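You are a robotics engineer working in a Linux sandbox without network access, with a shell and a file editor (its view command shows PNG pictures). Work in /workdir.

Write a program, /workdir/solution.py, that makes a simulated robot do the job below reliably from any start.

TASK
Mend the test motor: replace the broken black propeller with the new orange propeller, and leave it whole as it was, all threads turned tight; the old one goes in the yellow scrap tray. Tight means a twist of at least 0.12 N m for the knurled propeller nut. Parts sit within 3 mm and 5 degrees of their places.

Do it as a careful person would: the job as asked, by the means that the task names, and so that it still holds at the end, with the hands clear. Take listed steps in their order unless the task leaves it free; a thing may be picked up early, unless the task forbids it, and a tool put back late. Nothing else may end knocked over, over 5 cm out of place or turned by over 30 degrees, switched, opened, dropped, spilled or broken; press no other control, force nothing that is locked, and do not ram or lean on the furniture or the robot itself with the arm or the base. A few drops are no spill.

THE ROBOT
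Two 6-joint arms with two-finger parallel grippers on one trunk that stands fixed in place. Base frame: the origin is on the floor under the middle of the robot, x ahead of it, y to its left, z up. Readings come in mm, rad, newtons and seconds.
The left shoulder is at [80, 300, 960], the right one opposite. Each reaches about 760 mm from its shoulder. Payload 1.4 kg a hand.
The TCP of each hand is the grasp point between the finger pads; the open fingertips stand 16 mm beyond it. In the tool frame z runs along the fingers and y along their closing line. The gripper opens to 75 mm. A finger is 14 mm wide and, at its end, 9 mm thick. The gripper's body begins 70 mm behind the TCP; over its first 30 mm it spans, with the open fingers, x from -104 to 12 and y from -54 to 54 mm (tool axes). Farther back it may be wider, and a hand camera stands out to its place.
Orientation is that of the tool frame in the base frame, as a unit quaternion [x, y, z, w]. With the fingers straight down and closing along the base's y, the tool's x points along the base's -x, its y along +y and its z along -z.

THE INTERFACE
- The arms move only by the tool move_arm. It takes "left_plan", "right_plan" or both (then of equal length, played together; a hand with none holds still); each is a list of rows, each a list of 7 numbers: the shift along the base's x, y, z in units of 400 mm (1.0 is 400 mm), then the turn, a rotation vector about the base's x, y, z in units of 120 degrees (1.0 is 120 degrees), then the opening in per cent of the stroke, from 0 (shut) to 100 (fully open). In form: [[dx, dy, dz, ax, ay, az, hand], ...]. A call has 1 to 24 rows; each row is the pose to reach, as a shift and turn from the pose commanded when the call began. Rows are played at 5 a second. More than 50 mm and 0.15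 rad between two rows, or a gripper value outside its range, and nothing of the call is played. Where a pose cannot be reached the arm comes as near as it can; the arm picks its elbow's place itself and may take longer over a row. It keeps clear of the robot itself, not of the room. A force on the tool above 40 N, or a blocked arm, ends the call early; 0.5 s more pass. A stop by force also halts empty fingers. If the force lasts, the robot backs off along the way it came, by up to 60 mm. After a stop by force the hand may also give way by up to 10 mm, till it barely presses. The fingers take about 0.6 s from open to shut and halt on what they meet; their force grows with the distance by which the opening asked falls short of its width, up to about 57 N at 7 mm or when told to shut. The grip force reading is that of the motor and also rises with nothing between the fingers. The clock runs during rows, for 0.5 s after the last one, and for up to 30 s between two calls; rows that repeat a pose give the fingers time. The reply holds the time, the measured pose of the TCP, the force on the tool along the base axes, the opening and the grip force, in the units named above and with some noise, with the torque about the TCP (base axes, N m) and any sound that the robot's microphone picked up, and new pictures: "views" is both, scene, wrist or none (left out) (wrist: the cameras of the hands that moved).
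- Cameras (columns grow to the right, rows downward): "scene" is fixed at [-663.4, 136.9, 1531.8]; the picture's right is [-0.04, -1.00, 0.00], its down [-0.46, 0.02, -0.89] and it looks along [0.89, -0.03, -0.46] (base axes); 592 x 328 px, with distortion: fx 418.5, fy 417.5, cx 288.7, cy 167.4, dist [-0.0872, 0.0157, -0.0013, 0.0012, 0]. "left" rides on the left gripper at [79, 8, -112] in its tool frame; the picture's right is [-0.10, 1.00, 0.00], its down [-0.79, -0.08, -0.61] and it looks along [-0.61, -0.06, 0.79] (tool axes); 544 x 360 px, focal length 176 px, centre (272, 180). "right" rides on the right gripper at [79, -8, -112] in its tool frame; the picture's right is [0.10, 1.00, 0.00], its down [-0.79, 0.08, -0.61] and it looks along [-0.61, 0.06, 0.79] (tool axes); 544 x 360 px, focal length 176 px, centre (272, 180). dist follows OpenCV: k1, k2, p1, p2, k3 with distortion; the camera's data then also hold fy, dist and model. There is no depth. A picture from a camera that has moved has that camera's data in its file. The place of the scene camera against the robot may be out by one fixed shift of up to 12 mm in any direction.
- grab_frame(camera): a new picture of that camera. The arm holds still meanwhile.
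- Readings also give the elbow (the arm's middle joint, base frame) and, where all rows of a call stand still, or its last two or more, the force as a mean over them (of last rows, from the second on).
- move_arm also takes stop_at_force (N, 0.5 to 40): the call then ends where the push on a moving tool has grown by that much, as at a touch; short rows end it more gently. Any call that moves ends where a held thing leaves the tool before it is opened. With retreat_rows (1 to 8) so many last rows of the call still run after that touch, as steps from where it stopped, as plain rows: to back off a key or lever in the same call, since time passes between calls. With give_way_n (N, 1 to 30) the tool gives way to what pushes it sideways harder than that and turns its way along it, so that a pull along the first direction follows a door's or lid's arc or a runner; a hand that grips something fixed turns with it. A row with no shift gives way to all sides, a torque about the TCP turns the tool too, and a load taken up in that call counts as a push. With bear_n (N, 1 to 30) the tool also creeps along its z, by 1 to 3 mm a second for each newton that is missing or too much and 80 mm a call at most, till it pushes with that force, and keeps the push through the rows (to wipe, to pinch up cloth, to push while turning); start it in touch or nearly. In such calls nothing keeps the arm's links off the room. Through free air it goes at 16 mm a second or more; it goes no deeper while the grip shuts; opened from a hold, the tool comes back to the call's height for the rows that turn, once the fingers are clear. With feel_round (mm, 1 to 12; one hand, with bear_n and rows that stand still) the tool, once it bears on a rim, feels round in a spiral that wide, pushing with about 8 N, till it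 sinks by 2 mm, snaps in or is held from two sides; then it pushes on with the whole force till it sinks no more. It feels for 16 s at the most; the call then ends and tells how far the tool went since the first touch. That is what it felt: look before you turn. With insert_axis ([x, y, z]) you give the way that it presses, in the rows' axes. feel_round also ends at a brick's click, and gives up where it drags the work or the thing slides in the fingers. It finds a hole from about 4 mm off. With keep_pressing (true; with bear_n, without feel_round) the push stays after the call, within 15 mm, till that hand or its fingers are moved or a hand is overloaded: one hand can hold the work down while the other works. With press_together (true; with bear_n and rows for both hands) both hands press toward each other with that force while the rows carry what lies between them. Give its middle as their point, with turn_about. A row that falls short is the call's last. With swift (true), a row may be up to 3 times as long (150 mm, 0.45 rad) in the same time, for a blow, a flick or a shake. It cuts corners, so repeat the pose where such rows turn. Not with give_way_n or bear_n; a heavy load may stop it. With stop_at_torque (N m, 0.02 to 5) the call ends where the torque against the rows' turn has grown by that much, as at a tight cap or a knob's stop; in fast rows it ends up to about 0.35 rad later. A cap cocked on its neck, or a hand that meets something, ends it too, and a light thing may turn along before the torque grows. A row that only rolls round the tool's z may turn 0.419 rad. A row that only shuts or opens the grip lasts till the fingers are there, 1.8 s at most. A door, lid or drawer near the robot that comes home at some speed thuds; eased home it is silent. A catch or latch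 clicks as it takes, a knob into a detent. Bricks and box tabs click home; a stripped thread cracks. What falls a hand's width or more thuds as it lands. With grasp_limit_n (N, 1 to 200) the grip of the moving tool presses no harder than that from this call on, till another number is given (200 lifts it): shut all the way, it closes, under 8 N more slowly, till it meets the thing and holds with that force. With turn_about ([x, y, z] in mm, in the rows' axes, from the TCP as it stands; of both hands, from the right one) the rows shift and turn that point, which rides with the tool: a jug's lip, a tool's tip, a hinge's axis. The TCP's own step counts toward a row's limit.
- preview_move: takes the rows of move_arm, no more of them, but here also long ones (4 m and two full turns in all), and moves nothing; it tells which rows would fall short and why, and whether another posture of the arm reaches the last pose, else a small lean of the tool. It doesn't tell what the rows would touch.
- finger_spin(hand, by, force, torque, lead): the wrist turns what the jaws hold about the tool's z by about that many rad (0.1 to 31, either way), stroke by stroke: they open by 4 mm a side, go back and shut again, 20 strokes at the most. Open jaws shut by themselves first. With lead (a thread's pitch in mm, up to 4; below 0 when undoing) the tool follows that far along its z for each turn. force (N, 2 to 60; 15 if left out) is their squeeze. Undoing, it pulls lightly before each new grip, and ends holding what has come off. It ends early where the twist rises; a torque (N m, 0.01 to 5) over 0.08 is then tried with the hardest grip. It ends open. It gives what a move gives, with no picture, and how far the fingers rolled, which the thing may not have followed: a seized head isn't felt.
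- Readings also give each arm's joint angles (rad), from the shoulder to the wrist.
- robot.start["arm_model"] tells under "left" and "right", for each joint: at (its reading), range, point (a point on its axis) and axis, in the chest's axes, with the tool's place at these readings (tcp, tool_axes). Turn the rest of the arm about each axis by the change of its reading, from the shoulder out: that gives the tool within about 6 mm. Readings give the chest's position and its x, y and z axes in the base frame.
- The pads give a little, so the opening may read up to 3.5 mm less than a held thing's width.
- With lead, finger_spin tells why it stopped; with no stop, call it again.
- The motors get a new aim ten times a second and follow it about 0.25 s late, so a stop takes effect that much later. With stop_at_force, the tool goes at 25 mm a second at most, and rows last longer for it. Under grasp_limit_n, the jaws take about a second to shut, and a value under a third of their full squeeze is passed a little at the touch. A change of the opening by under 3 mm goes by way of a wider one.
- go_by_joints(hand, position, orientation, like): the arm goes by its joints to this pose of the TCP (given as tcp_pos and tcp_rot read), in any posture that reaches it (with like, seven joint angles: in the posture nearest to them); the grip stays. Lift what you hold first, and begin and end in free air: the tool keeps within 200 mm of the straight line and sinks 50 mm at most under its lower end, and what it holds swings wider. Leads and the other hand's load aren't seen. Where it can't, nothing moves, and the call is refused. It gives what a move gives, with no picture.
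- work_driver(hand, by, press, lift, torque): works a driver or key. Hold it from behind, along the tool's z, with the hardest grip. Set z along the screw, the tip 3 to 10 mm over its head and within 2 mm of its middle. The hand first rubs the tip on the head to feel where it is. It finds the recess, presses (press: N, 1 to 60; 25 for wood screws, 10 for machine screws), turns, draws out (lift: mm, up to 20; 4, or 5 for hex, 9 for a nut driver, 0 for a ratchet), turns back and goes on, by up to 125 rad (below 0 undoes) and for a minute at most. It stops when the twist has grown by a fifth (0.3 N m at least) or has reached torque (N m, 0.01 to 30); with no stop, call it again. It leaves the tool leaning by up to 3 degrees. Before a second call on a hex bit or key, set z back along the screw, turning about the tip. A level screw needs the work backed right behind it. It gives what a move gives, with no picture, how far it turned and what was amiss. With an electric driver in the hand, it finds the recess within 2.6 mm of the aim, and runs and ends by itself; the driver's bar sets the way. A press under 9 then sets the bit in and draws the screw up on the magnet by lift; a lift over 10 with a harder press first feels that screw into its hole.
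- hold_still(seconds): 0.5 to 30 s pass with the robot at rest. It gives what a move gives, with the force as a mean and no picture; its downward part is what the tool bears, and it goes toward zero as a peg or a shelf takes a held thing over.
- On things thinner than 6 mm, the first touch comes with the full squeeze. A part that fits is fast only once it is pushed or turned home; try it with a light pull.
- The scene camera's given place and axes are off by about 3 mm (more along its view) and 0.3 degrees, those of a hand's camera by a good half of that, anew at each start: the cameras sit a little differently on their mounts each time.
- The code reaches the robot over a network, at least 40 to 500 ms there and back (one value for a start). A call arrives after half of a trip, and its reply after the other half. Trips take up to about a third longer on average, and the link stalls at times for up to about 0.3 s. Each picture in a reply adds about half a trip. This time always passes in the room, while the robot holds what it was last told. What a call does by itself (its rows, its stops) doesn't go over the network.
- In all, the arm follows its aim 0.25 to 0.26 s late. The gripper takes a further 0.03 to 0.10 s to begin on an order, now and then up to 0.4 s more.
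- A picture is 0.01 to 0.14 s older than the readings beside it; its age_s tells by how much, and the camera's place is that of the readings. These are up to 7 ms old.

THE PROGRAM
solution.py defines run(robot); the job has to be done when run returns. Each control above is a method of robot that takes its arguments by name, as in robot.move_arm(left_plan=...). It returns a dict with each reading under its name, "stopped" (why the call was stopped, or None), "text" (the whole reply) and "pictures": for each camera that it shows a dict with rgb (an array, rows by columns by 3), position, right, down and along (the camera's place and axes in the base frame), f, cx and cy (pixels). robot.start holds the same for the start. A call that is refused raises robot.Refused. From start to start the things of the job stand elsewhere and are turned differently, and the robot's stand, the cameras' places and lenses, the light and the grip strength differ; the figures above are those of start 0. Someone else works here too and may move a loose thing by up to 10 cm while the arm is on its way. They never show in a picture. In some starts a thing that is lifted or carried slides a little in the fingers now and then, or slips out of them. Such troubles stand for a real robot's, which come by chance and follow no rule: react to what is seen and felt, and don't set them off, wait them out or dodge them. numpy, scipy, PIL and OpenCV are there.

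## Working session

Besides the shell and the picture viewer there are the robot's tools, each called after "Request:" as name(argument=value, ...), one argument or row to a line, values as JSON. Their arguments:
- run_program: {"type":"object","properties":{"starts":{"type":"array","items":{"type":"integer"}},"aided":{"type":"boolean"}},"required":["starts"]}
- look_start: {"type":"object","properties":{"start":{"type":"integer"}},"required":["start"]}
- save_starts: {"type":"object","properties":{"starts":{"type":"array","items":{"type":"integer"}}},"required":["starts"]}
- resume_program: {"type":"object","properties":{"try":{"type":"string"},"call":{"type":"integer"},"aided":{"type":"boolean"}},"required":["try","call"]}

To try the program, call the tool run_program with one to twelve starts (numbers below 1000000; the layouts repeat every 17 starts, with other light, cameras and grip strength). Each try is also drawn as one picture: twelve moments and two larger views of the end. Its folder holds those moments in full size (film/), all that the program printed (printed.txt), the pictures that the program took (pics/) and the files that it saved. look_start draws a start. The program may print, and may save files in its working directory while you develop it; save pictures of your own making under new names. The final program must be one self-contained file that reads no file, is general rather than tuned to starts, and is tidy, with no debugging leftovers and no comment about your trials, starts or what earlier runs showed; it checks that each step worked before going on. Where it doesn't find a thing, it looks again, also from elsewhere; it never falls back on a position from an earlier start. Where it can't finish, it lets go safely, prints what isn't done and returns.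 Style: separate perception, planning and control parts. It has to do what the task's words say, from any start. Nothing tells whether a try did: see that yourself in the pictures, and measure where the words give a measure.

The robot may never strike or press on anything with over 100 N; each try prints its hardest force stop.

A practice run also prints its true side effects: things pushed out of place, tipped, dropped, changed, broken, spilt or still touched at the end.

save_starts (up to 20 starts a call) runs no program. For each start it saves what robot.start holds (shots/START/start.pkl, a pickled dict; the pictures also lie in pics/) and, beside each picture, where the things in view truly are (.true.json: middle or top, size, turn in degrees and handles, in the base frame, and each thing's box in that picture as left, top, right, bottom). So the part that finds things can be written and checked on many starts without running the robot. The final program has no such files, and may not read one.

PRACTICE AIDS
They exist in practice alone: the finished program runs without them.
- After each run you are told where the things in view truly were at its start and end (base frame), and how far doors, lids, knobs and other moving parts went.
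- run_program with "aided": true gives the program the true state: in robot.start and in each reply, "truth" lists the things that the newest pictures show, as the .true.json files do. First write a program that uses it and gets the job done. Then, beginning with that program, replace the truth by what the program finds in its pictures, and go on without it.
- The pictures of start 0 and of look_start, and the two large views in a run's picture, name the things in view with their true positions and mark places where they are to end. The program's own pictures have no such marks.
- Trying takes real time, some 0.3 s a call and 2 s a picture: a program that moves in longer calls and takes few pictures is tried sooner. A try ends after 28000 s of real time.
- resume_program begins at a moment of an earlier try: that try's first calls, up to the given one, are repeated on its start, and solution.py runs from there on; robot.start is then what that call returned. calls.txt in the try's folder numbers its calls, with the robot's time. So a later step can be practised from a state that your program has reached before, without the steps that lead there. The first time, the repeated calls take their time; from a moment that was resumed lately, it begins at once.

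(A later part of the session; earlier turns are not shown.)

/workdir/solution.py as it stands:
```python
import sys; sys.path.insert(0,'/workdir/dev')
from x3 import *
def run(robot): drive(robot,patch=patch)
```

```bash
cd /workdir; wc -l src/*.py; cat dev/build.sh; cat src/f_job.py
```

```text
  170 src/a_geometry.py
  161 src/b_shapes.py
  496 src/c_perception.py
  279 src/d_planning.py
  228 src/e_control.py
  590 src/f_job.py
 1924 total
# usage: build.sh final|dev
cd /workdir
if [ "$1" = final ]; then cat src/[a-z]_*.py > solution.py; else printf "import sys; sys.path.insert(0,'/workdir/dev')\nfrom main import run\n" > solution.py; fi
wc -l solution.py


# =============================================================================
# The job
# =============================================================================

class Hand:
    """The working arm's skills, and what it knows of where the parts are."""

    TRAVEL_HEIGHT = 182.0
    MOST_SEARCHES = 16

    def __init__(self, arm):
        self.arm, self.planner = arm, None
        self.places = {part: level(UP * part.seat) for part in (NUT, CONE)}
        self.held = self.hold = self.grip = None
        self.lost, self.first_views, self.searches = set(), [], 0

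    # ---- seeing

    def shapes(self, but=None):
        """The parts at their places, as things that hide others."""
        if self.held:
            self.places[self.held] = self.arm.tool @ self.hold
        return [piece for part, place in self.places.items() if part not in (but, TRAY, *self.lost)
                for piece in placed(place, plain(part.shape))]

    def look(self):
        """Take a picture, and correct the calibration by it if the stand is in sight."""
        arm = self.arm
        view, doubt = arm.snapshot(), arm.calibration.doubt(arm.joints)
        shape = STAND + self.shapes()
        if CONE not in (self.held, *self.lost) and on_shaft(self.places[CONE]):
            shape += placed(self.places[CONE], CONE.shape)
        match = view.fit(np.eye(4), shape, doubt)
        if match.score < 0.7:
            match = best([match, view.fit(np.eye(4), shape, 4 * doubt, view.slide(np.eye(4), shape, 25), (8, 5, 3, 2))])
        view.shows_stand = match.score > 0.6 and match.count > 30
        if view.shows_stand:
            arm.calibration.add(arm.joints, view.camera, match)
            view.camera = arm.tool @ arm.mount
        return view

    def sees(self, view, part):
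        """Whether a part is about where it was; its place is brought up to date."""
        place = self.places[part]
        if on_shaft(place):
            doubt = spread(0.3, 0.3, 2, 0.01, 0.01, 0.1)
        else:
            doubt = in_own_axes(place, spread(6, 6, 3 if part.period and not lying(place) else 0.5, 0.02, 0.02, 0.1))
        match = recognise(view, part, place, doubt)
        if match.score > 0.55:
            self.places[part] = level(place[:3, 3], heading(match.pose[:, 0])) if on_shaft(place) else match.pose
        return match.score > 0.55

    def sees_seated(self, part):
        """Whether a new picture shows a part at its height on the shaft."""
        place = level(UP * part.seat, heading(self.places[part][:, 0]))
        match = recognise(self.look(), part, place, spread(0.3, 0.3, 3, 0.01, 0.01, 0.1))
        return match.score > 0.5 and match.pose[2, 3] < part.seat + 3.5

    def locate(self, views, part):
        """What some views tell of a part: its pose or None, and the places that are worth a closer look."""
        others = STAND[1:] + self.shapes(part)
        if part is NUT:
            others += placed(self.places[TRAY], TRAY.shape)
        known = self.planner.unknown < 10 if part in self.places else np.ones(GRID.shape[:2], bool)
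        sure, hints = [], []
        for match in search(views, part, others, () if part in (NEW, TRAY) else self.first_views, 0.4 + 0.6 * known):
            plausible = known[cells_of(match.pose[:3, 3])]
            if match.score > (0.65 if plausible else 0.8):
                sure.append(match)
            elif plausible:
                hints.append(match.pose[:3, 3])
        if part in self.places and part is not TRAY:
            sure += [match for match in [find_on_shaft(views, part)] if match.score > 0.5]
        return best(sure).pose, hints

    def seek(self, part, views=()):
        """Look round for a part until two pictures agree on where it is."""
        self.lost.add(part)
        self.searches += 1
        last = self.places.get(part, np.eye(4))[:3, 3]
        centres = [last] * int(norm(last[:2]) > 40) + [np.zeros(3), [0, -200, 0], [0, 170, 0]]
        viewpoints = [viewpoint for centre in centres for viewpoint in self.planner.viewpoints(centre)[:4]]
        views, inspected = list(views), [centres[0]]
        while True:
            place, hints = self.locate(views, part) if len(views) > 1 else (None, [])
            if place is not None:
                break
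            if hints and min(norm((hints[0] - np.array(inspected))[:, :2])) > 40 and len(inspected) < 4:
                inspected.append(hints[0])
                viewpoints = self.planner.viewpoints(hints[0])[:3] + viewpoints
            if not viewpoints or self.searches > self.MOST_SEARCHES:
                raise Trouble(f"the {part.name} is nowhere to be seen")
            self.travel(viewpoints.pop(0))
            if not self.held and self.arm.stroke < 100:
                self.arm.open(FULL_OPENING)
            views = views[-5:] + [self.look()]
        if on_shaft(place):
            height = np.clip(place[2, 3], NUT.seat, THREAD_TOP) if part is NUT else part.seat
            place = level(UP * height, heading(place[:, 0]))
        elif part.period and lying(place):
            place = raised(place, ground(carry(place, part.middle)) - carry(place, part.points)[:, 2].min())
        elif part is NEW and on_holder(place) and (part not in self.places or norm((place[:3, 3] - last)[:2]) > 10):
            self.planner.holder = level([*place[:2, 3], 0], heading(place[:, 0]))
        self.places[part] = place
        self.lost.remove(part)

    def has_moved(self, view):
        """Whether a part has left its place on the table; if so it is found again."""
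        for part, place in self.places.items():
            if part not in (self.held, OLD) and not on_shaft(place) and view.lacks(part, place, STAND + self.shapes(part)):
                self.seek(part, [view])
                return True
        return False

    def holds(self, play=4.0):
        """Whether the fingers stand as far apart as the part is wide; the pads give by about 1 mm."""
        return self.held is not None and abs(self.arm.opening - self.grip.width + 1) < play

    def check_hold(self):
        if not self.holds():
            raise Trouble(f"the {self.held.name} is not between the fingers")

    def measure_hold(self):
        """See how the held part lies in the fingers."""
        view = self.look()
        self.check_hold()
        if self.held.period:
            doubt = spread(2, 0.5, 1.5, 0.015, 0.04, 0.03)
        else:
            doubt = spread(2, 0.5, 0.5, 0.015, 0.02, 0.015)
        match = view.fit(self.arm.tool @ self.hold, self.held.shape, doubt, None, (8, 5, 3, 2, 2))
        if match.score > 0.4:
            self.hold = inverse(self.arm.tool) @ match.pose
        return view

    @property
    def height(self):
        """Of the held part's underside."""
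        return (self.arm.tool @ self.hold)[2, 3]

    # ---- moving things

    def travel(self, goal):
        """Go to a pose, over the top of everything unless it is close by."""
        arm = self.arm
        if norm((goal - arm.tool)[:2, 3]) > 25 or angle_between(goal, arm.tool) > 0.3:
            if arm.tool[2, 3] < self.TRAVEL_HEIGHT - 10:
                arm.move(raised(arm.tool, self.TRAVEL_HEIGHT - arm.tool[2, 3]))
            arm.swing(arm.posture(raised(goal, max(0, self.TRAVEL_HEIGHT - goal[2, 3]))))
        if norm((goal - arm.tool)[:3, 3]) > 5:
            arm.move(goal)

    def approach(self, part, grip, certain, higher=0.0):
        """Bring the open fingers to a grip. Tells whether they are there and nothing has moved meanwhile.

        Unless its place is `certain`, the part is looked for anew if it cannot be made out on the way.
        """
        first, tool = self.places[part], grip.tool
        for height in (45, 18):
            self.travel(hover(tool, height))
            self.arm.open(grip.opening)
            view = self.look()
            if self.has_moved(view):
                return False
            if not self.sees(view, part) and not certain:
                self.seek(part, [view])
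                return False
            place = self.places[part]
            if norm((place - first)[:3, 3]) > 12:
                return False
            axis = 0 if part.period else 2
            turned = wrap(heading(place[:, axis]) - heading(first[:, axis])) if abs(first[2, axis]) < 0.7 else 0
            tool = level(carry(place, part.middle), turned) @ pose(-carry(first, part.middle)) @ grip.tool
        self.arm.move(raised(tool, higher + 3), 6)
        self.arm.settle(raised(tool, higher), PAD, *((0.8, 1.2) if grip.square else (2, 2)))
        if norm(carry(self.arm.tool, PAD) - carry(raised(tool, higher), PAD)) > 4:
            self.planner.failed.append(grip.tool)
            self.arm.move(hover(tool, 45), 6)
            return False
        return True

    def take_hold(self, part, grip):
        """Shut the fingers on a part."""
        self.arm.shut(part.squeeze)
        place = self.places[part]
        if grip.square:
            place = level(place[:3, 3], heading(-self.arm.tool[:, 0] if part is NUT else place[:, 0]))
        self.held, self.grip, self.hold = part, grip, held_at(self.arm.tool, part, place)
        self.hold[1, 3] *= not grip.square

    def lift(self):
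        """Draw the held part straight up and clear of what it stood on."""
        start, before = self.arm.tool, self.height
        rise = max(SHAFT_TOP + 15 - before, 12) if on_shaft(start @ self.hold) else 22
        self.arm.move(raised(start, rise), 3, free=False)
        if self.height < before + rise - 10:
            self.let_go()
            raise Trouble("a part does not come off")
        self.arm.move(hover(start, max(rise + 5, 45)), 10)
        self.measure_hold()

    def shove(self, part, certain):
        """Slide a part out of a place where it cannot be gripped, and see where it has got to."""
        arm, grip = self.arm, self.planner.shove(part, self.places[part])
        if grip is None:
            self.lost.add(part)
            raise Trouble(f"there is no way to get at the {part.name}")
        if self.approach(part, grip, certain):
            self.planner.failed.append(grip.tool)
            self.lost.add(part)
            tool = arm.tool
            if grip.width:
                tool = raised(tool, -5)
                arm.move(tool, 2, free=False)
                arm.shut(8)
            arm.move(pose(grip.shift) @ tool, 4, free=False)
            arm.open(grip.opening)
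            arm.move(hover(arm.tool, 45), 8, free=False)
            self.places[part] = pose(grip.shift) @ self.places[part]
            self.seek(part, [self.look()])

    def pick_up(self, part):
        higher, misses, former = 0.0, 0, None
        for _ in range(8):
            place = self.places[part]
            middle = carry(place, part.middle)
            certain, former = on_shaft(place) or (former is not None and norm(middle - former) < 6), middle
            loose = not on_shaft(place) and not on_holder(place)
            grip = None if loose and misses >= 2 else self.planner.grip(part, place)
            if grip is None and not loose:
                break
            if grip is None:
                self.shove(part, certain)
                higher, misses = 0.0, 0
            elif self.approach(part, grip, certain, higher):
                self.take_hold(part, grip)
                if self.holds(2.2):
                    self.lift()
                    return
                higher, misses = higher + (1.5 if self.arm.opening > grip.width else -1.0), misses + 1
                self.held = None
                self.arm.open(grip.opening)
                if not on_shaft(place):
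                    self.planner.failed.append(grip.tool)
        self.lost.add(part)
        raise Trouble(f"the {part.name} cannot be got hold of")

    def let_go(self):
        if self.held:
            self.places[self.held], self.held = self.arm.tool @ self.hold, None
        self.arm.relax()
        self.arm.open(self.grip.opening)

    def put_down(self):
        """Set the held part on a free spot of the table."""
        part = self.held
        for _ in range(3):
            place = self.planner.spot(part, self.hold, self.grip.opening)
            if place is None:
                raise Trouble(f"there is no room for the {part.name}")
            self.travel(hover(place @ inverse(self.hold), 35))
            if not self.has_moved(self.measure_hold()):
                break
        tool = place @ inverse(self.hold)
        tool = raised(tool, max(0, -carry(tool, hand_points(self.grip.width))[:, 2].min()))
        self.travel(hover(tool, 22))
        self.arm.move(raised(tool, 6), 6)
        self.arm.move(raised(tool, -4), 2, free=False)
        self.check_hold()
        self.let_go()
        self.arm.move(tool @ pose(-22 * UP), 8)
        self.arm.move(raised(tool @ pose(-35 * UP), 10))
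        self.places[part] = level([*self.places[part][:2, 3], 0], heading(self.places[part][:, 0]))
        view = self.look()
        if tilt(place) > 0.3 or not self.sees(view, part):
            self.seek(part, [view])

    def fetch(self, part):
        """Pick a part up squarely, by way of the table if the first grip cannot be square."""
        for _ in range(4):
            self.pick_up(part)
            if self.grip.square:
                return
            self.put_down()
        raise Trouble(f"the {part.name} cannot be gripped squarely")

    # ---- work on the shaft

    def aim_at_shaft(self, place):
        """Hold the part at a place just over the shaft. Gives the tool's pose."""
        if self.height > place[2, 3] + 9 or norm(self.arm.tool[:2, 3]) > 20:
            self.travel(raised(place, SHAFT_TOP + 20 - place[2, 3]) @ inverse(self.hold))
            self.measure_hold()
            self.arm.move(raised(place, 3) @ inverse(self.hold), 6)
        if not self.measure_hold().shows_stand:
            raise Trouble("the motor is not in sight")
        tool = place @ inverse(self.hold)
        self.arm.settle(tool, self.hold[:3, 3], along=1.8)
        return tool

    def push_down(self, tool, height):
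        """From a pose over the shaft, aim the held part's underside at a height."""
        self.arm.move(raised(tool, height - (tool @ self.hold)[2, 3]), 2, free=False)
        self.check_hold()

    def thread_on(self, yaw, rim):
        """Lower the held part until its hole is well past a rim on the shaft. Gives the pose it started from."""
        for offset in ((0, 0), (0, 0), (1.2, 0), (-1.2, 0), (0, 1.2), (0, -1.2), (0, 0), (2.4, 0), (-2.4, 0),
                       (1.2, 1.2), (-1.2, -1.2), (1.2, -1.2), (-1.2, 1.2)):
            tool = self.aim_at_shaft(level(UP * (rim + 4), yaw) @ pose([*offset, 0]))
            self.push_down(tool, rim - 7)
            if self.height < rim - 3:
                self.push_down(tool, rim - 14)
                if self.height < rim - 7:
                    return tool
            elif not self.held.period:
                self.hold = self.hold @ pose(UP * (rim - self.height))
            self.arm.move(raised(tool, rim + 7 - (tool @ self.hold)[2, 3]), 3, free=False)
        raise Trouble(f"the {self.held.name} does not go onto the shaft")

    def regrip_nut(self, yaw, squeeze=NUT.squeeze):
        """Take hold of the nut on the shaft with the hand at a yaw. Gives the tool's pose."""
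        arm = self.arm
        tool = grasp(UP * (self.places[NUT][2, 3] + NUT.hold), yaw)
        if norm((tool - arm.tool)[:3, 3]) > 10:
            self.travel(raised(tool, 25))
            arm.open(NUT.width + 19)
            self.look()
            arm.move(raised(tool, 3), 6)
        else:
            now = self.planner.yaw() + wrap(heading(-arm.tool[:, 0]) - self.planner.yaw())
            arm.screw(grasp(tool[:3, 3], now), yaw - now, 0)
        self.look()
        arm.settle(tool, PAD, across=1.2, along=1.5)
        self.grip = Grip(tool, NUT.width + 19, NUT.width, True)
        arm.shut(squeeze)
        self.held, self.hold = NUT, inverse(arm.tool) @ level(UP * self.places[NUT][2, 3], yaw)
        self.check_hold()
        return tool

    def release_nut(self, height):
        self.let_go()
        self.places[NUT] = level(UP * height)

    def recover(self):
        """After a mishap, get the hand empty and clear, and find the part that it held."""
        arm, part = self.arm, self.held
        if self.holds():
            self.lift()
            self.put_down()
        elif part:
            self.let_go()
            self.lost.add(part)
        if arm.tool[2, 3] < self.TRAVEL_HEIGHT:
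            arm.move(hover(arm.tool, 40), 5, free=False)
        for part in list(self.lost):
            self.seek(part)

    def withdraw(self):
        """Lower what may still be held until it rests, and take the open hand up and well clear."""
        arm = self.arm
        if self.holds():
            points = np.r_[carry(arm.tool @ self.hold, self.held.points), carry(arm.tool, hand_points(self.grip.width))]
            with suppress(Trouble):
                arm.move(raised(arm.tool, -points[:, 2].min()), 4, free=False, stop_at_force=12)
        if self.held:
            self.let_go()
        if arm.tool[2, 3] < self.TRAVEL_HEIGHT:
            arm.move(raised(arm.tool, self.TRAVEL_HEIGHT + 15 - arm.tool[2, 3]), 10, free=False)
        arm.open(FULL_OPENING)
        rest = arm.calibration.trunk @ pose([-50, 0, 110]) @ arm.chain.pose(arm.chain.home)
        arm.swing(arm.posture(rest))


class Job:
    """The steps of the job. Each can be begun again from wherever a mishap has left the parts."""

    ATTEMPTS = 4
    TIGHT = 0.22

    def __init__(self, robot):
        self.arms = [Arm(robot, side) for side in ("left", "right")]
        self.hand = self.blade_yaw = None

    def steps(self):
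        return [("find the motor, the tray and the new propeller", self.survey),
                ("take off the nose cone", self.take_off_cone),
                ("take off the nut", self.take_off_nut),
                ("put the old propeller in the tray", self.scrap_old),
                ("fit the new propeller", self.fit_new),
                ("put the nut on and tighten it", self.fit_nut),
                ("put the nose cone back", self.fit_cone)]

    def attempt(self, step):
        """Carry out a step, beginning again after a mishap. Tells whether it is done."""
        for mishaps in range(self.ATTEMPTS):
            try:
                if mishaps and self.hand and self.hand.planner:
                    self.hand.recover()
                step()
                return True
            except Trouble as trouble:
                print(f"Mishap: {trouble}.")
        return False

    def finish(self):
        """Set down what may still be held and take the hand away."""
        for step in (self.hand.recover, self.hand.withdraw) if self.hand else ():
            try:
                step()
            except Trouble as trouble:
                print(f"Mishap: {trouble}.")

    def find_motor(self):
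        """Look over the table with both hands. Gives the stand's pose in the base frame."""
        rests = [raised(arm.chain.pose(arm.chain.home), 60) for arm in self.arms]
        for arm, rest in zip(self.arms, rests):
            arm.calibration = Calibration(arm.chain, arm.mount)
            arm.swing(arm.posture(rest))
        for inward, distance in ((0.52, 350), (0.15, 350), (0.8, 350), (0.52, 260)):
            for arm, rest, sign in zip(self.arms, rests, (-1, 1)):
                place = np.r_[arm.shoulder[:2], 1010] + turn(UP * sign * inward) @ [distance, 0, 0]
                arm.swing(arm.posture(arm.leaned(grasp(place, sign * inward), 0.44)))
                match = find_stand(arm.snapshot())
                arm.swing(arm.posture(rest))
                if match.score > 0.7:
                    return match.pose
        raise Trouble("the motor is nowhere to be seen")

    def survey(self):
        stand = self.find_motor()
        arm = min(self.arms, key=lambda arm: norm(arm.shoulder - stand[:3, 3]))
        outward = arm.outward(stand[:3, 3])
        arm.swing(arm.posture(arm.leaned(grasp(stand[:3, 3] + UP * 250 - 70 * outward, heading(outward)), 0.3)))
        view = arm.snapshot()
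        match = find_stand(view)
        if match.score < 0.7:
            raise Trouble("the motor is not where it was seen")
        arm.calibration = Calibration(arm.chain, arm.mount, match.pose)
        arm.calibration.add(arm.joints, view.camera, match)
        hand = self.hand = Hand(arm)
        sights = [(view, arm.joints)]
        for side in (-1.2, 1.2, 0):
            arm.swing(arm.posture(grasp(UP * 192, heading(arm.outward(np.zeros(3))) + side)))
            sights.append((hand.look(), arm.joints))
        for view, joints in sights:
            view.camera = arm.calibration.tool(joints) @ arm.mount
        views = [view for view, _ in sights]
        old = find_on_shaft(views, OLD)
        if old.score < 0.5:
            raise Trouble("the old propeller is not on the motor")
        self.blade_yaw = heading(old.pose[:, 0])
        hand.places[OLD] = level(UP * OLD.seat, self.blade_yaw)
        hand.first_views = [view.without(STAND[1:] + hand.shapes()) for view in views]
        hand.planner = Planner(arm, bare_table(views), hand.places)
        hand.seek(NEW, views)
        hand.seek(TRAY, views)

    def take_off_cone(self):
        if on_shaft(self.hand.places[CONE]):
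            self.hand.pick_up(CONE)
            self.hand.put_down()

    def take_off_nut(self):
        hand, arm = self.hand, self.hand.arm
        if not on_shaft(hand.places[NUT]):
            return
        rise = THREAD_PITCH * STROKE / np.pi
        for stroke in range(24):
            tool = hand.regrip_nut(hand.planner.yaw() - STROKE, NUT.squeeze if stroke else 60)
            height = hand.places[NUT][2, 3]
            if stroke or height < THREAD_TOP - 2:
                height += rise
                arm.screw(tool, 2 * STROKE, rise, free=False)
            before = hand.height
            arm.move(raised(arm.tool, 6), 3, free=False)
            if hand.height > before + 2.5:
                hand.lift()
                hand.put_down()
                return
            hand.release_nut(height)
        raise Trouble("the nut does not come off")

    def scrap_old(self):
        hand, arm = self.hand, self.hand.arm
        if in_tray(hand.places[OLD], hand.places[TRAY]):
            return
        hand.pick_up(OLD)
        opening = hand.grip.width + 15
        for height in (80, 45):
            tool = hand.planner.over_tray(hand.hold, opening)
            if tool is None:
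                raise Trouble("the tray is out of reach")
            hand.travel(raised(tool, height))
            view = hand.measure_hold()
            if not hand.sees(view, TRAY):
                hand.seek(TRAY, [view])
        tool = hand.planner.over_tray(hand.hold, opening)
        hand.travel(raised(tool, 40))
        arm.move(raised(tool, 10), 10)
        arm.move(tool, 3, free=False)
        hand.grip = hand.grip._replace(opening=opening)
        hand.let_go()
        arm.move(hover(tool, 70), 12)
        place = hand.places[OLD]
        hand.places[OLD] = level([*place[:2, 3], TRAY_FLOOR], heading(place[:, 0]))
        view = hand.look()
        hand.sees(view, TRAY)
        if not hand.sees(view, OLD):
            hand.seek(OLD, [view])
        if not in_tray(hand.places[OLD], hand.places[TRAY]):
            raise Trouble("the old propeller is not in the tray")

    def fit_new(self):
        hand = self.hand
        if not (on_shaft(hand.places[NEW]) and hand.sees_seated(NEW)):
            hand.fetch(NEW)
            yaw = hand.planner.mounting_yaw(NEW, hand.hold, self.blade_yaw + np.array([0, np.pi]))
            hand.push_down(hand.thread_on(yaw, SHAFT_TOP), NEW.seat - 5)
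            hand.let_go()
            hand.places[NEW] = level(UP * NEW.seat, yaw)
            hand.arm.move(raised(hand.arm.tool, 40), 10)
            if not hand.sees_seated(NEW):
                raise Trouble("the new propeller is not on its seat")

    def fit_nut(self):
        hand = self.hand
        if not on_shaft(hand.places[NUT]):
            hand.fetch(NUT)
            hand.thread_on(hand.planner.yaw() + STROKE, SHAFT_TOP)
            hand.release_nut(THREAD_TOP)
        self.tighten_nut()
        hand.arm.move(raised(hand.arm.tool, 30), 10)
        if hand.places[NUT][2, 3] > NUT.seat + 3:
            self.take_off_nut()
            raise Trouble("the nut bound before it was down")
        if not hand.sees_seated(NUT):
            raise Trouble("the nut is not down on the propeller")

    def tighten_nut(self):
        """Turn the nut down until the twist is twice read `TIGHT` over that of free turning."""
        hand, arm = self.hand, self.hand.arm
        twists = [0.04]
        for _ in range(20):
            tool = hand.regrip_nut(hand.planner.yaw() + STROKE)
            height, idle = hand.places[NUT][2, 3], np.median(twists[:12])
            count = 3 if height > NUT.seat + 2 else 14
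            for _ in range(count):
                drop = THREAD_PITCH * STROKE / np.pi / count
                tool = arm.screw(tool, -2 * STROKE / count, -drop, free=False, load=arm.torques(-3 * UP))
                height = max(height - drop, NUT.seat)
                twists.append(arm.twist)
                if sum(twist > idle + self.TIGHT for twist in twists[-5:]) >= 2:
                    hand.release_nut(height)
                    return
            hand.release_nut(height)
        raise Trouble("the nut does not get tight")

    def fit_cone(self):
        hand, arm = self.hand, self.hand.arm
        hand.fetch(CONE)
        yaw = hand.planner.mounting_yaw(CONE, hand.hold, np.radians(np.arange(-180, 180, 15)), 0.0)
        arm.heard("snap")
        tool = hand.thread_on(yaw, NUT_TOP)
        for depth in (8, 13, 19, 26):
            hand.push_down(tool, CONE.seat - depth)
            if arm.heard("snap"):
                break
        else:
            raise Trouble("the nose cone does not snap home")
        hand.let_go()
        hand.places[CONE] = level(UP * CONE.seat, yaw)
        arm.move(raised(arm.tool, 45), 10)
        if not hand.sees_seated(CONE):
            raise Trouble("the nose cone is not on its seat")


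def run(robot):
    job = Job(robot)
    steps = job.steps()
    while steps and job.attempt(steps[0][1]):
        steps.pop(0)
    job.finish()
    for name, _ in steps:
        print(f"Not done: {name}.")
    if not steps:
        print("The motor is mended.")
```

```bash
cd /workdir; cat src/d_planning.py
```

```text
# =============================================================================
# Planning
# =============================================================================

# A way to take hold of a part. With a `square` grip it can go straight onto the shaft.
# A grip with a `shift` only serves to move the part along the table; with no `width` it merely pushes.
Grip = namedtuple("Grip", "tool opening width square shift", defaults=(False, None))

PAD = np.array([0.0, 0.0, 10.0])
STROKE = 1.6


def hover(tool, height):
    """A pose on the way to or from a grip: straight above it at first, then back along the fingers."""
    return raised(tool, min(height, 22)) @ pose(-UP * max(height - 22, 0))


def pinch(point, line, pitch):
    """The tool's pose for closing the pads along a line through a point, swung about it from the steepest."""
    fingers = unit(line * line[2] - UP)
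    return pose(point, np.c_[np.cross(line, fingers), line, fingers] @ turn([0, pitch, 0])) @ pose(-PAD)


def held_at(tool, part, place):
    """A part's pose in the tool's frame, its top toward the wrist if it has no top of its own."""
    return part.facing(inverse(tool) @ place, -UP)


def on_shaft(place):
    return norm(place[:2, 3]) < 4 and place[2, 3] > 90


def lying(place):
    return tilt(place) > 0.75


def on_holder(place):
    return abs(place[2, 3] - HOLDER_HEIGHT) < 9 and tilt(place) < 0.15


def in_tray(place, tray):
    points = carry(inverse(tray) @ place, OLD.points)
    return (np.abs(points) < [126, 50, 45]).all() and points[:, 2].mean() < 25


class Planner:
    """Chooses grips, viewpoints and places to set things down, for one arm."""

    def __init__(self, arm, table, places):
        self.arm, self.places, self.table, self.holder = arm, places, table, None
        self.failed = []
        self.room = CELL * cv2.distanceTransform(table.astype(np.uint8), cv2.DIST_L2, 5)

    @cached_property
    def unknown(self):
        """How deep each cell lies in what is neither bare table nor one of the job's things."""
        unknown = ~self.table
        for place, shape in [(np.eye(4), STAND)] + [(place, part.shape) for part, place in self.places.items()]:
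            unknown &= footprint(place, shape, len(GRID)) > 45
        return CELL * cv2.distanceTransform(unknown.astype(np.uint8), cv2.DIST_L2, 5)

    @cached_property
    def margin(self):
        """How far each cell lies from the table's edge and from other people's things."""
        return CELL * cv2.distanceTransform((self.unknown < 8).astype(np.uint8), cv2.DIST_L2, 5)

    def overhang(self, tool, opening):
        """How far the low parts of the hand reach over what is not known."""
        hand = carry(tool, hand_points(opening))
        return self.unknown[cells_of(hand[hand[:, 2] < 110])].max(initial=0)

    def yaw(self, place=(0, 0, 0)):
        """The heading of the arm's plane through a place."""
        return heading(self.arm.outward(place))

    def obstacles(self, but):
        things = [(np.eye(4), [BASE] + STAND[2:]), (self.arm.calibration.trunk, ROBOT_FRONT)]
        if self.holder is not None:
            things.append((self.holder, HOLDER))
        return things + [(place, TRAY_WALLS if part is TRAY else part.shape)
                         for part, place in self.places.items() if part is not but]

    def clearance(self, tool, opening, part):
        """How near the hand comes to anything but `part` on its way to a pose."""
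        hand = hand_points(opening)
        points = np.concatenate([carry(hover(tool, height), hand) for height in (0, 15, 35, 60, 90, 120)])
        return min(gap(points, place, shape) for place, shape in self.obstacles(part))

    def reach(self, tool, point):
        """The pose leaned about a point of the tool until it is in easy reach, and a cost; or None."""
        joints = self.arm.solve(hover(tool, 40), margin=0.05)
        if joints is None:
            return None, np.inf
        axes = self.arm.calibration.tool(joints)[:3, :3]
        leaned = pose(carry(tool, point) - axes @ point, axes)
        cost = 60 * angle_between(tool, leaned) + 12 * max(0, 1.1 - joints[2]) + abs(joints[5]) ** 2
        return leaned, cost

    # ---- grips

    def grips(self, part, place):
        """Grips on a part, before reach and clearance are looked at, each with a cost."""
        upright = tilt(place) < (0.07 if part.period else 0.3)
        frame = level(place[:3, 3], heading(place[:, 0])) if upright else place
        body = carry(frame, UP * min(part.hold - PAD[2], part.middle[2] if lying(place) else np.inf))
        if part.period:
            lines = [] if lying(place) or on_holder(place) else [frame[:3, 1]]
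        elif upright:
            lines = [turn(UP * (self.yaw(body) + yaw))[:, 1] for yaw in np.radians(np.arange(0, 180, 15))]
        else:
            lines = [unit(np.cross(UP, frame[:3, 2]))]
        spans = [(line, part.width) for line in lines]
        if lying(place) and part is NUT:
            spans.append((frame[:3, 2], part.thickness))
        pitches = [0] if on_shaft(place) else [0, -0.25, -0.45, 0.3, 0.6, 0.8]
        for (line, width), sign, pitch, play in product(spans, (1, -1), pitches, (19, 10)):
            square = upright and not pitch
            cost = 19 - play + 40 * (not square) + 20 * abs(pitch)
            yield Grip(pinch(body, sign * line, pitch), width + play, width, square), cost
        if part.period and not lying(place) and not on_shaft(place):
            for side, station, sign, pitch in product((0, np.pi), (48, 34, 66), (1, -1), (0, -0.25, 0.25, 0.5)):
                blade = frame @ level(0, side) @ pose([station, 0, BLADE_HEIGHT], turn([BLADE_PITCH, 0, 0]))
                if blade[2, 3] > 13:
                    cost = 30 + abs(station - 48) + 25 * abs(pitch)
                    yield Grip(pinch(blade[:3, 3], sign * blade[:3, 1], pitch), 42, 19.5), cost

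    def shoves(self, part, place):
        """Ways to slide a part to where it has more room, each with a cost.

        A propeller is pinched by a blade and dragged; the nut or the cone is pushed with the shut fingers.
        """
        points, middle, things = carry(place, part.points), carry(place, part.middle), self.obstacles(part)
        for yaw, length in product(np.radians(np.arange(0, 360, 30)), (35, 70)):
            way = turn(UP * yaw)[:, 0]
            swept = np.concatenate([points + share * length * way for share in (0.1, 0.25, 0.5, 0.75, 1)])
            if (any(gap(swept, *thing) < min(gap(points, *thing), 3) - 2 for thing in things)
                    or self.margin[cells_of(middle + length * way)] < 40):
                continue
            cost = 2 * (70 - min(70, *(gap(middle + length * way, *thing) for thing in things)))
            if part.period:
                starts = [(carry(place, [station, 0, BLADE_HEIGHT]), unit(np.cross(UP, place[:3, 0])), 36, 15)
                          for station in (-82, -62, 62, 82) if station > part.points[:, 0].min() + 8]
            else:
                behind = middle - way * (((middle - points) @ way).max() + 12)
                starts = [(behind, line, 0, 0) for line in (way, np.cross(UP, way))]
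            for (point, line, opening, width), sign, pitch in product(starts, (1, -1), (0, -0.3, 0.3, 0.6)):
                tool = pinch(np.r_[point[:2], max(point[2] - 4, FINGERTIP - PAD[2])], sign * line, pitch)
                yield Grip(tool, opening, width, False, way * (length + 8 * (not width))), cost + 20 * abs(pitch)

    def topples(self, part, place):
        """Ways to tip over a propeller that stands on edge: one open finger sweeps over the top of its hub."""
        if part.period and lying(place):
            hub, axis = carry(place, part.middle), unit(place[:3, 2] * [1, 1, 0])
            for way, sign, pitch in product((axis, -axis), (1, -1), (0, -0.3, 0.3)):
                room = min(gap(carry(place, part.points) + 15 * way, *thing) for thing in self.obstacles(part))
                tool = pinch(hub + 10 * way + 7 * UP, sign * axis, pitch)
                yield Grip(tool, 42, 0, False, 30 * way + 8 * UP), 20 * abs(pitch) - 10 * np.clip(room, -5, 10)

    def choose(self, part, place, options):
        """The best of some grips, brought into reach and clear of the ground; or None."""
        floor = min(carry(place, part.points)[:, 2].min(), 5) if not on_shaft(place) else place[2, 3]
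        chosen, least = None, np.inf
        for grip, cost in sorted(options, key=lambda option: option[1]):
            tool, strain = self.reach(grip.tool, PAD) if cost < least else (None, np.inf)
            if cost + strain >= least:
                continue
            hand = carry(tool, hand_points(grip.opening))
            lift = max(0, (np.maximum(floor, ground(hand)) + 1 - hand[:, 2]).max())
            tool, skew = raised(tool, lift), norm(np.cross(tool[:3, 1], grip.tool[:3, 1]))
            square = grip.square and angle_between(tool, grip.tool) < 0.02
            clearance = self.clearance(tool, grip.opening, part)
            if grip.shift is not None:
                ends = [pose(share * grip.shift) @ tool for share in (0.5, 1)]
                clearance = min(clearance, *(self.clearance(end, grip.opening, part) for end in ends))
                strain += self.reach(ends[-1], PAD)[1] + 0.4 * self.overhang(ends[-1], grip.opening)
            cost += (strain + 4 * lift + 30 * (square != grip.square) + 600 * max(0, skew - 0.13)
                     + 3 * max(0, 12 - clearance) + 0.4 * self.overhang(tool, grip.opening)
                     + 40 * sum(norm((tool - failed)[:3, 3]) < 8 and angle_between(tool, failed) < 0.2
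                                for failed in self.failed))
            if lying(place) and grip.shift is None:
                rest = self.righted(part, held_at(tool, part, place), grip.opening)
                cost += 150 * max(0, tilt(rest) - part.rights + 0.4)
            if cost < least and clearance > 0 and lift < 5:
                chosen, least = grip._replace(tool=tool, square=square), cost
        return chosen

    def grip(self, part, place):
        return self.choose(part, place, self.grips(part, place))

    def shove(self, part, place):
        return self.choose(part, place, self.topples(part, place)) or self.choose(part, place, self.shoves(part, place))

    # ---- places

    def righted(self, part, hold, opening):
        """The most upright pose in which a part held at `hold` can be set on the table."""
        fingers, hand = hold[2, :3], hand_points(opening)
        for angle in np.arange(0, np.arccos(np.clip(-fingers[2], -1, 1)) + 0.04, 0.04):
            rest = part.resting(turn(angle * unit(np.cross(UP, fingers))))
            if carry(rest @ inverse(hold), hand[hand[:, 2] < -10])[:, 2].min() > 3:
                break
        return rest

    def handy(self, part, place):
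        """Whether a part at a place can be gripped squarely or, if it lies on its side, so as to right it."""
        grip = self.grip(part, place)
        if grip is None or tilt(place) < part.rights:
            return grip is not None and grip.square
        return tilt(self.righted(part, held_at(grip.tool, part, place), grip.opening)) < part.rights - 0.05

    def spot(self, part, hold, opening):
        """Where on the bare table to set down a part that the hand holds at `hold`, or None.

        A place is preferred where it is handy for the next grip.
        """
        rest = self.righted(part, hold, opening)
        rises = tilt(rest) < part.rights
        if not rises:
            rest = part.resting(turn(unit(rotvec(rest[:3, :3])) * part.topple))
        cells = GRID[::6, ::6][(self.room[::6, ::6] > 25) & (norm(GRID[::6, ::6]) < 230)]
        away, options = cells - self.arm.shoulder[:2], []
        for yaw in np.radians(np.arange(0, 360, 15)):
            outline = cells_of(cells[:, None] + carry(level(0, yaw) @ rest, part.points[::3])[:, :2])
            room, margin = self.room[outline].min(1), self.margin[outline].min(1)
            wrist = np.abs(wrap(heading(np.cross(level(0, yaw)[:3, :3] @ (rest @ inverse(hold))[:3, 1], UP))
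                                - heading(away.T)))
            costs = (0.4 * norm(cells) - np.minimum(room, 50) - 0.7 * np.minimum(margin, 100)
                     + np.maximum(np.abs(norm(away) - 340) - 60, 0) + 5 * wrist ** 2)
            fit = (room > 10) & (wrist < (np.pi if tilt(rest) > 0.1 else 2))
            options += [(cost, *cell, yaw) for cost, cell in zip(costs[fit], cells[fit])]
        free = []
        for _, x, y, yaw in sorted(options):
            place = level([x, y, 0], yaw) @ rest
            tool = place @ inverse(hold)
            if (self.overhang(tool, opening) < 15
                    and min(gap(carry(place, part.points), *thing) for thing in self.obstacles(part)) > 25
                    and self.arm.solve(hover(tool, 40), lean=0, margin=0.05) is not None
                    and self.clearance(tool, opening, part) > 12):
                if self.handy(part, level([x, y, 0], yaw) if rises else place):
                    return place
                free.append(place)
                if len(free) > 60:
                    break
        return free[0] if free else None

    def over_tray(self, hold, opening):
        """The tool's pose for leaving the old propeller in the tray, as low as may be; or None."""
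        chosen, least = None, np.inf
        for along, yaw, roll in product((-20, 0, 20), (0, np.pi), (0, -0.3, 0.3, -0.55, 0.55)):
            place = self.places[TRAY] @ level([along, 0, 0], yaw) @ pose([-11, 0, 0], turn([roll, 0, 0]))
            tool, cost = self.reach(place @ inverse(hold), hold[:3, 3])
            cost = 0.3 * cost + 20 * abs(roll) + 0.1 * abs(along)
            if cost >= least:
                continue
            points = np.r_[carry(tool @ hold, OLD.points), carry(tool, hand_points(opening))]
            tool = raised(tool, TRAY_FLOOR + 2 - points[:, 2].min())
            while cost + (tool @ hold)[2, 3] < min(least, 100):
                if self.clearance(tool, opening, OLD) > 6:
                    chosen, least = tool, cost + (tool @ hold)[2, 3]
                tool = raised(tool, 3)
        return chosen

    def mounting_yaw(self, part, hold, yaws, former=None):
        """Of the yaws that a held part may have on the shaft, one that is easy for the arm and near its `former`."""
        def cost(yaw):
            strain = self.reach(level(UP * part.seat, yaw) @ inverse(hold), PAD)[1]
            return strain if former is None else strain + 6 * abs(wrap(yaw - former))
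        return min(yaws, key=cost)

    def viewpoints(self, place):
        """Poses from which the hand's camera sees all round a place, the nearest first."""
        outward, poses = self.arm.outward(place), []
        for back, side in ((0, -1.2), (0, 1.2), (0, 0), (100, 0), (100, 1.4), (100, -1.4)):
            point = np.r_[place[:2], 190 + 0.2 * back] - back * outward
            if 200 < norm((point - self.arm.shoulder)[:2]) < 520:
                poses.append(grasp(point, heading(outward) + side))
        return poses
```

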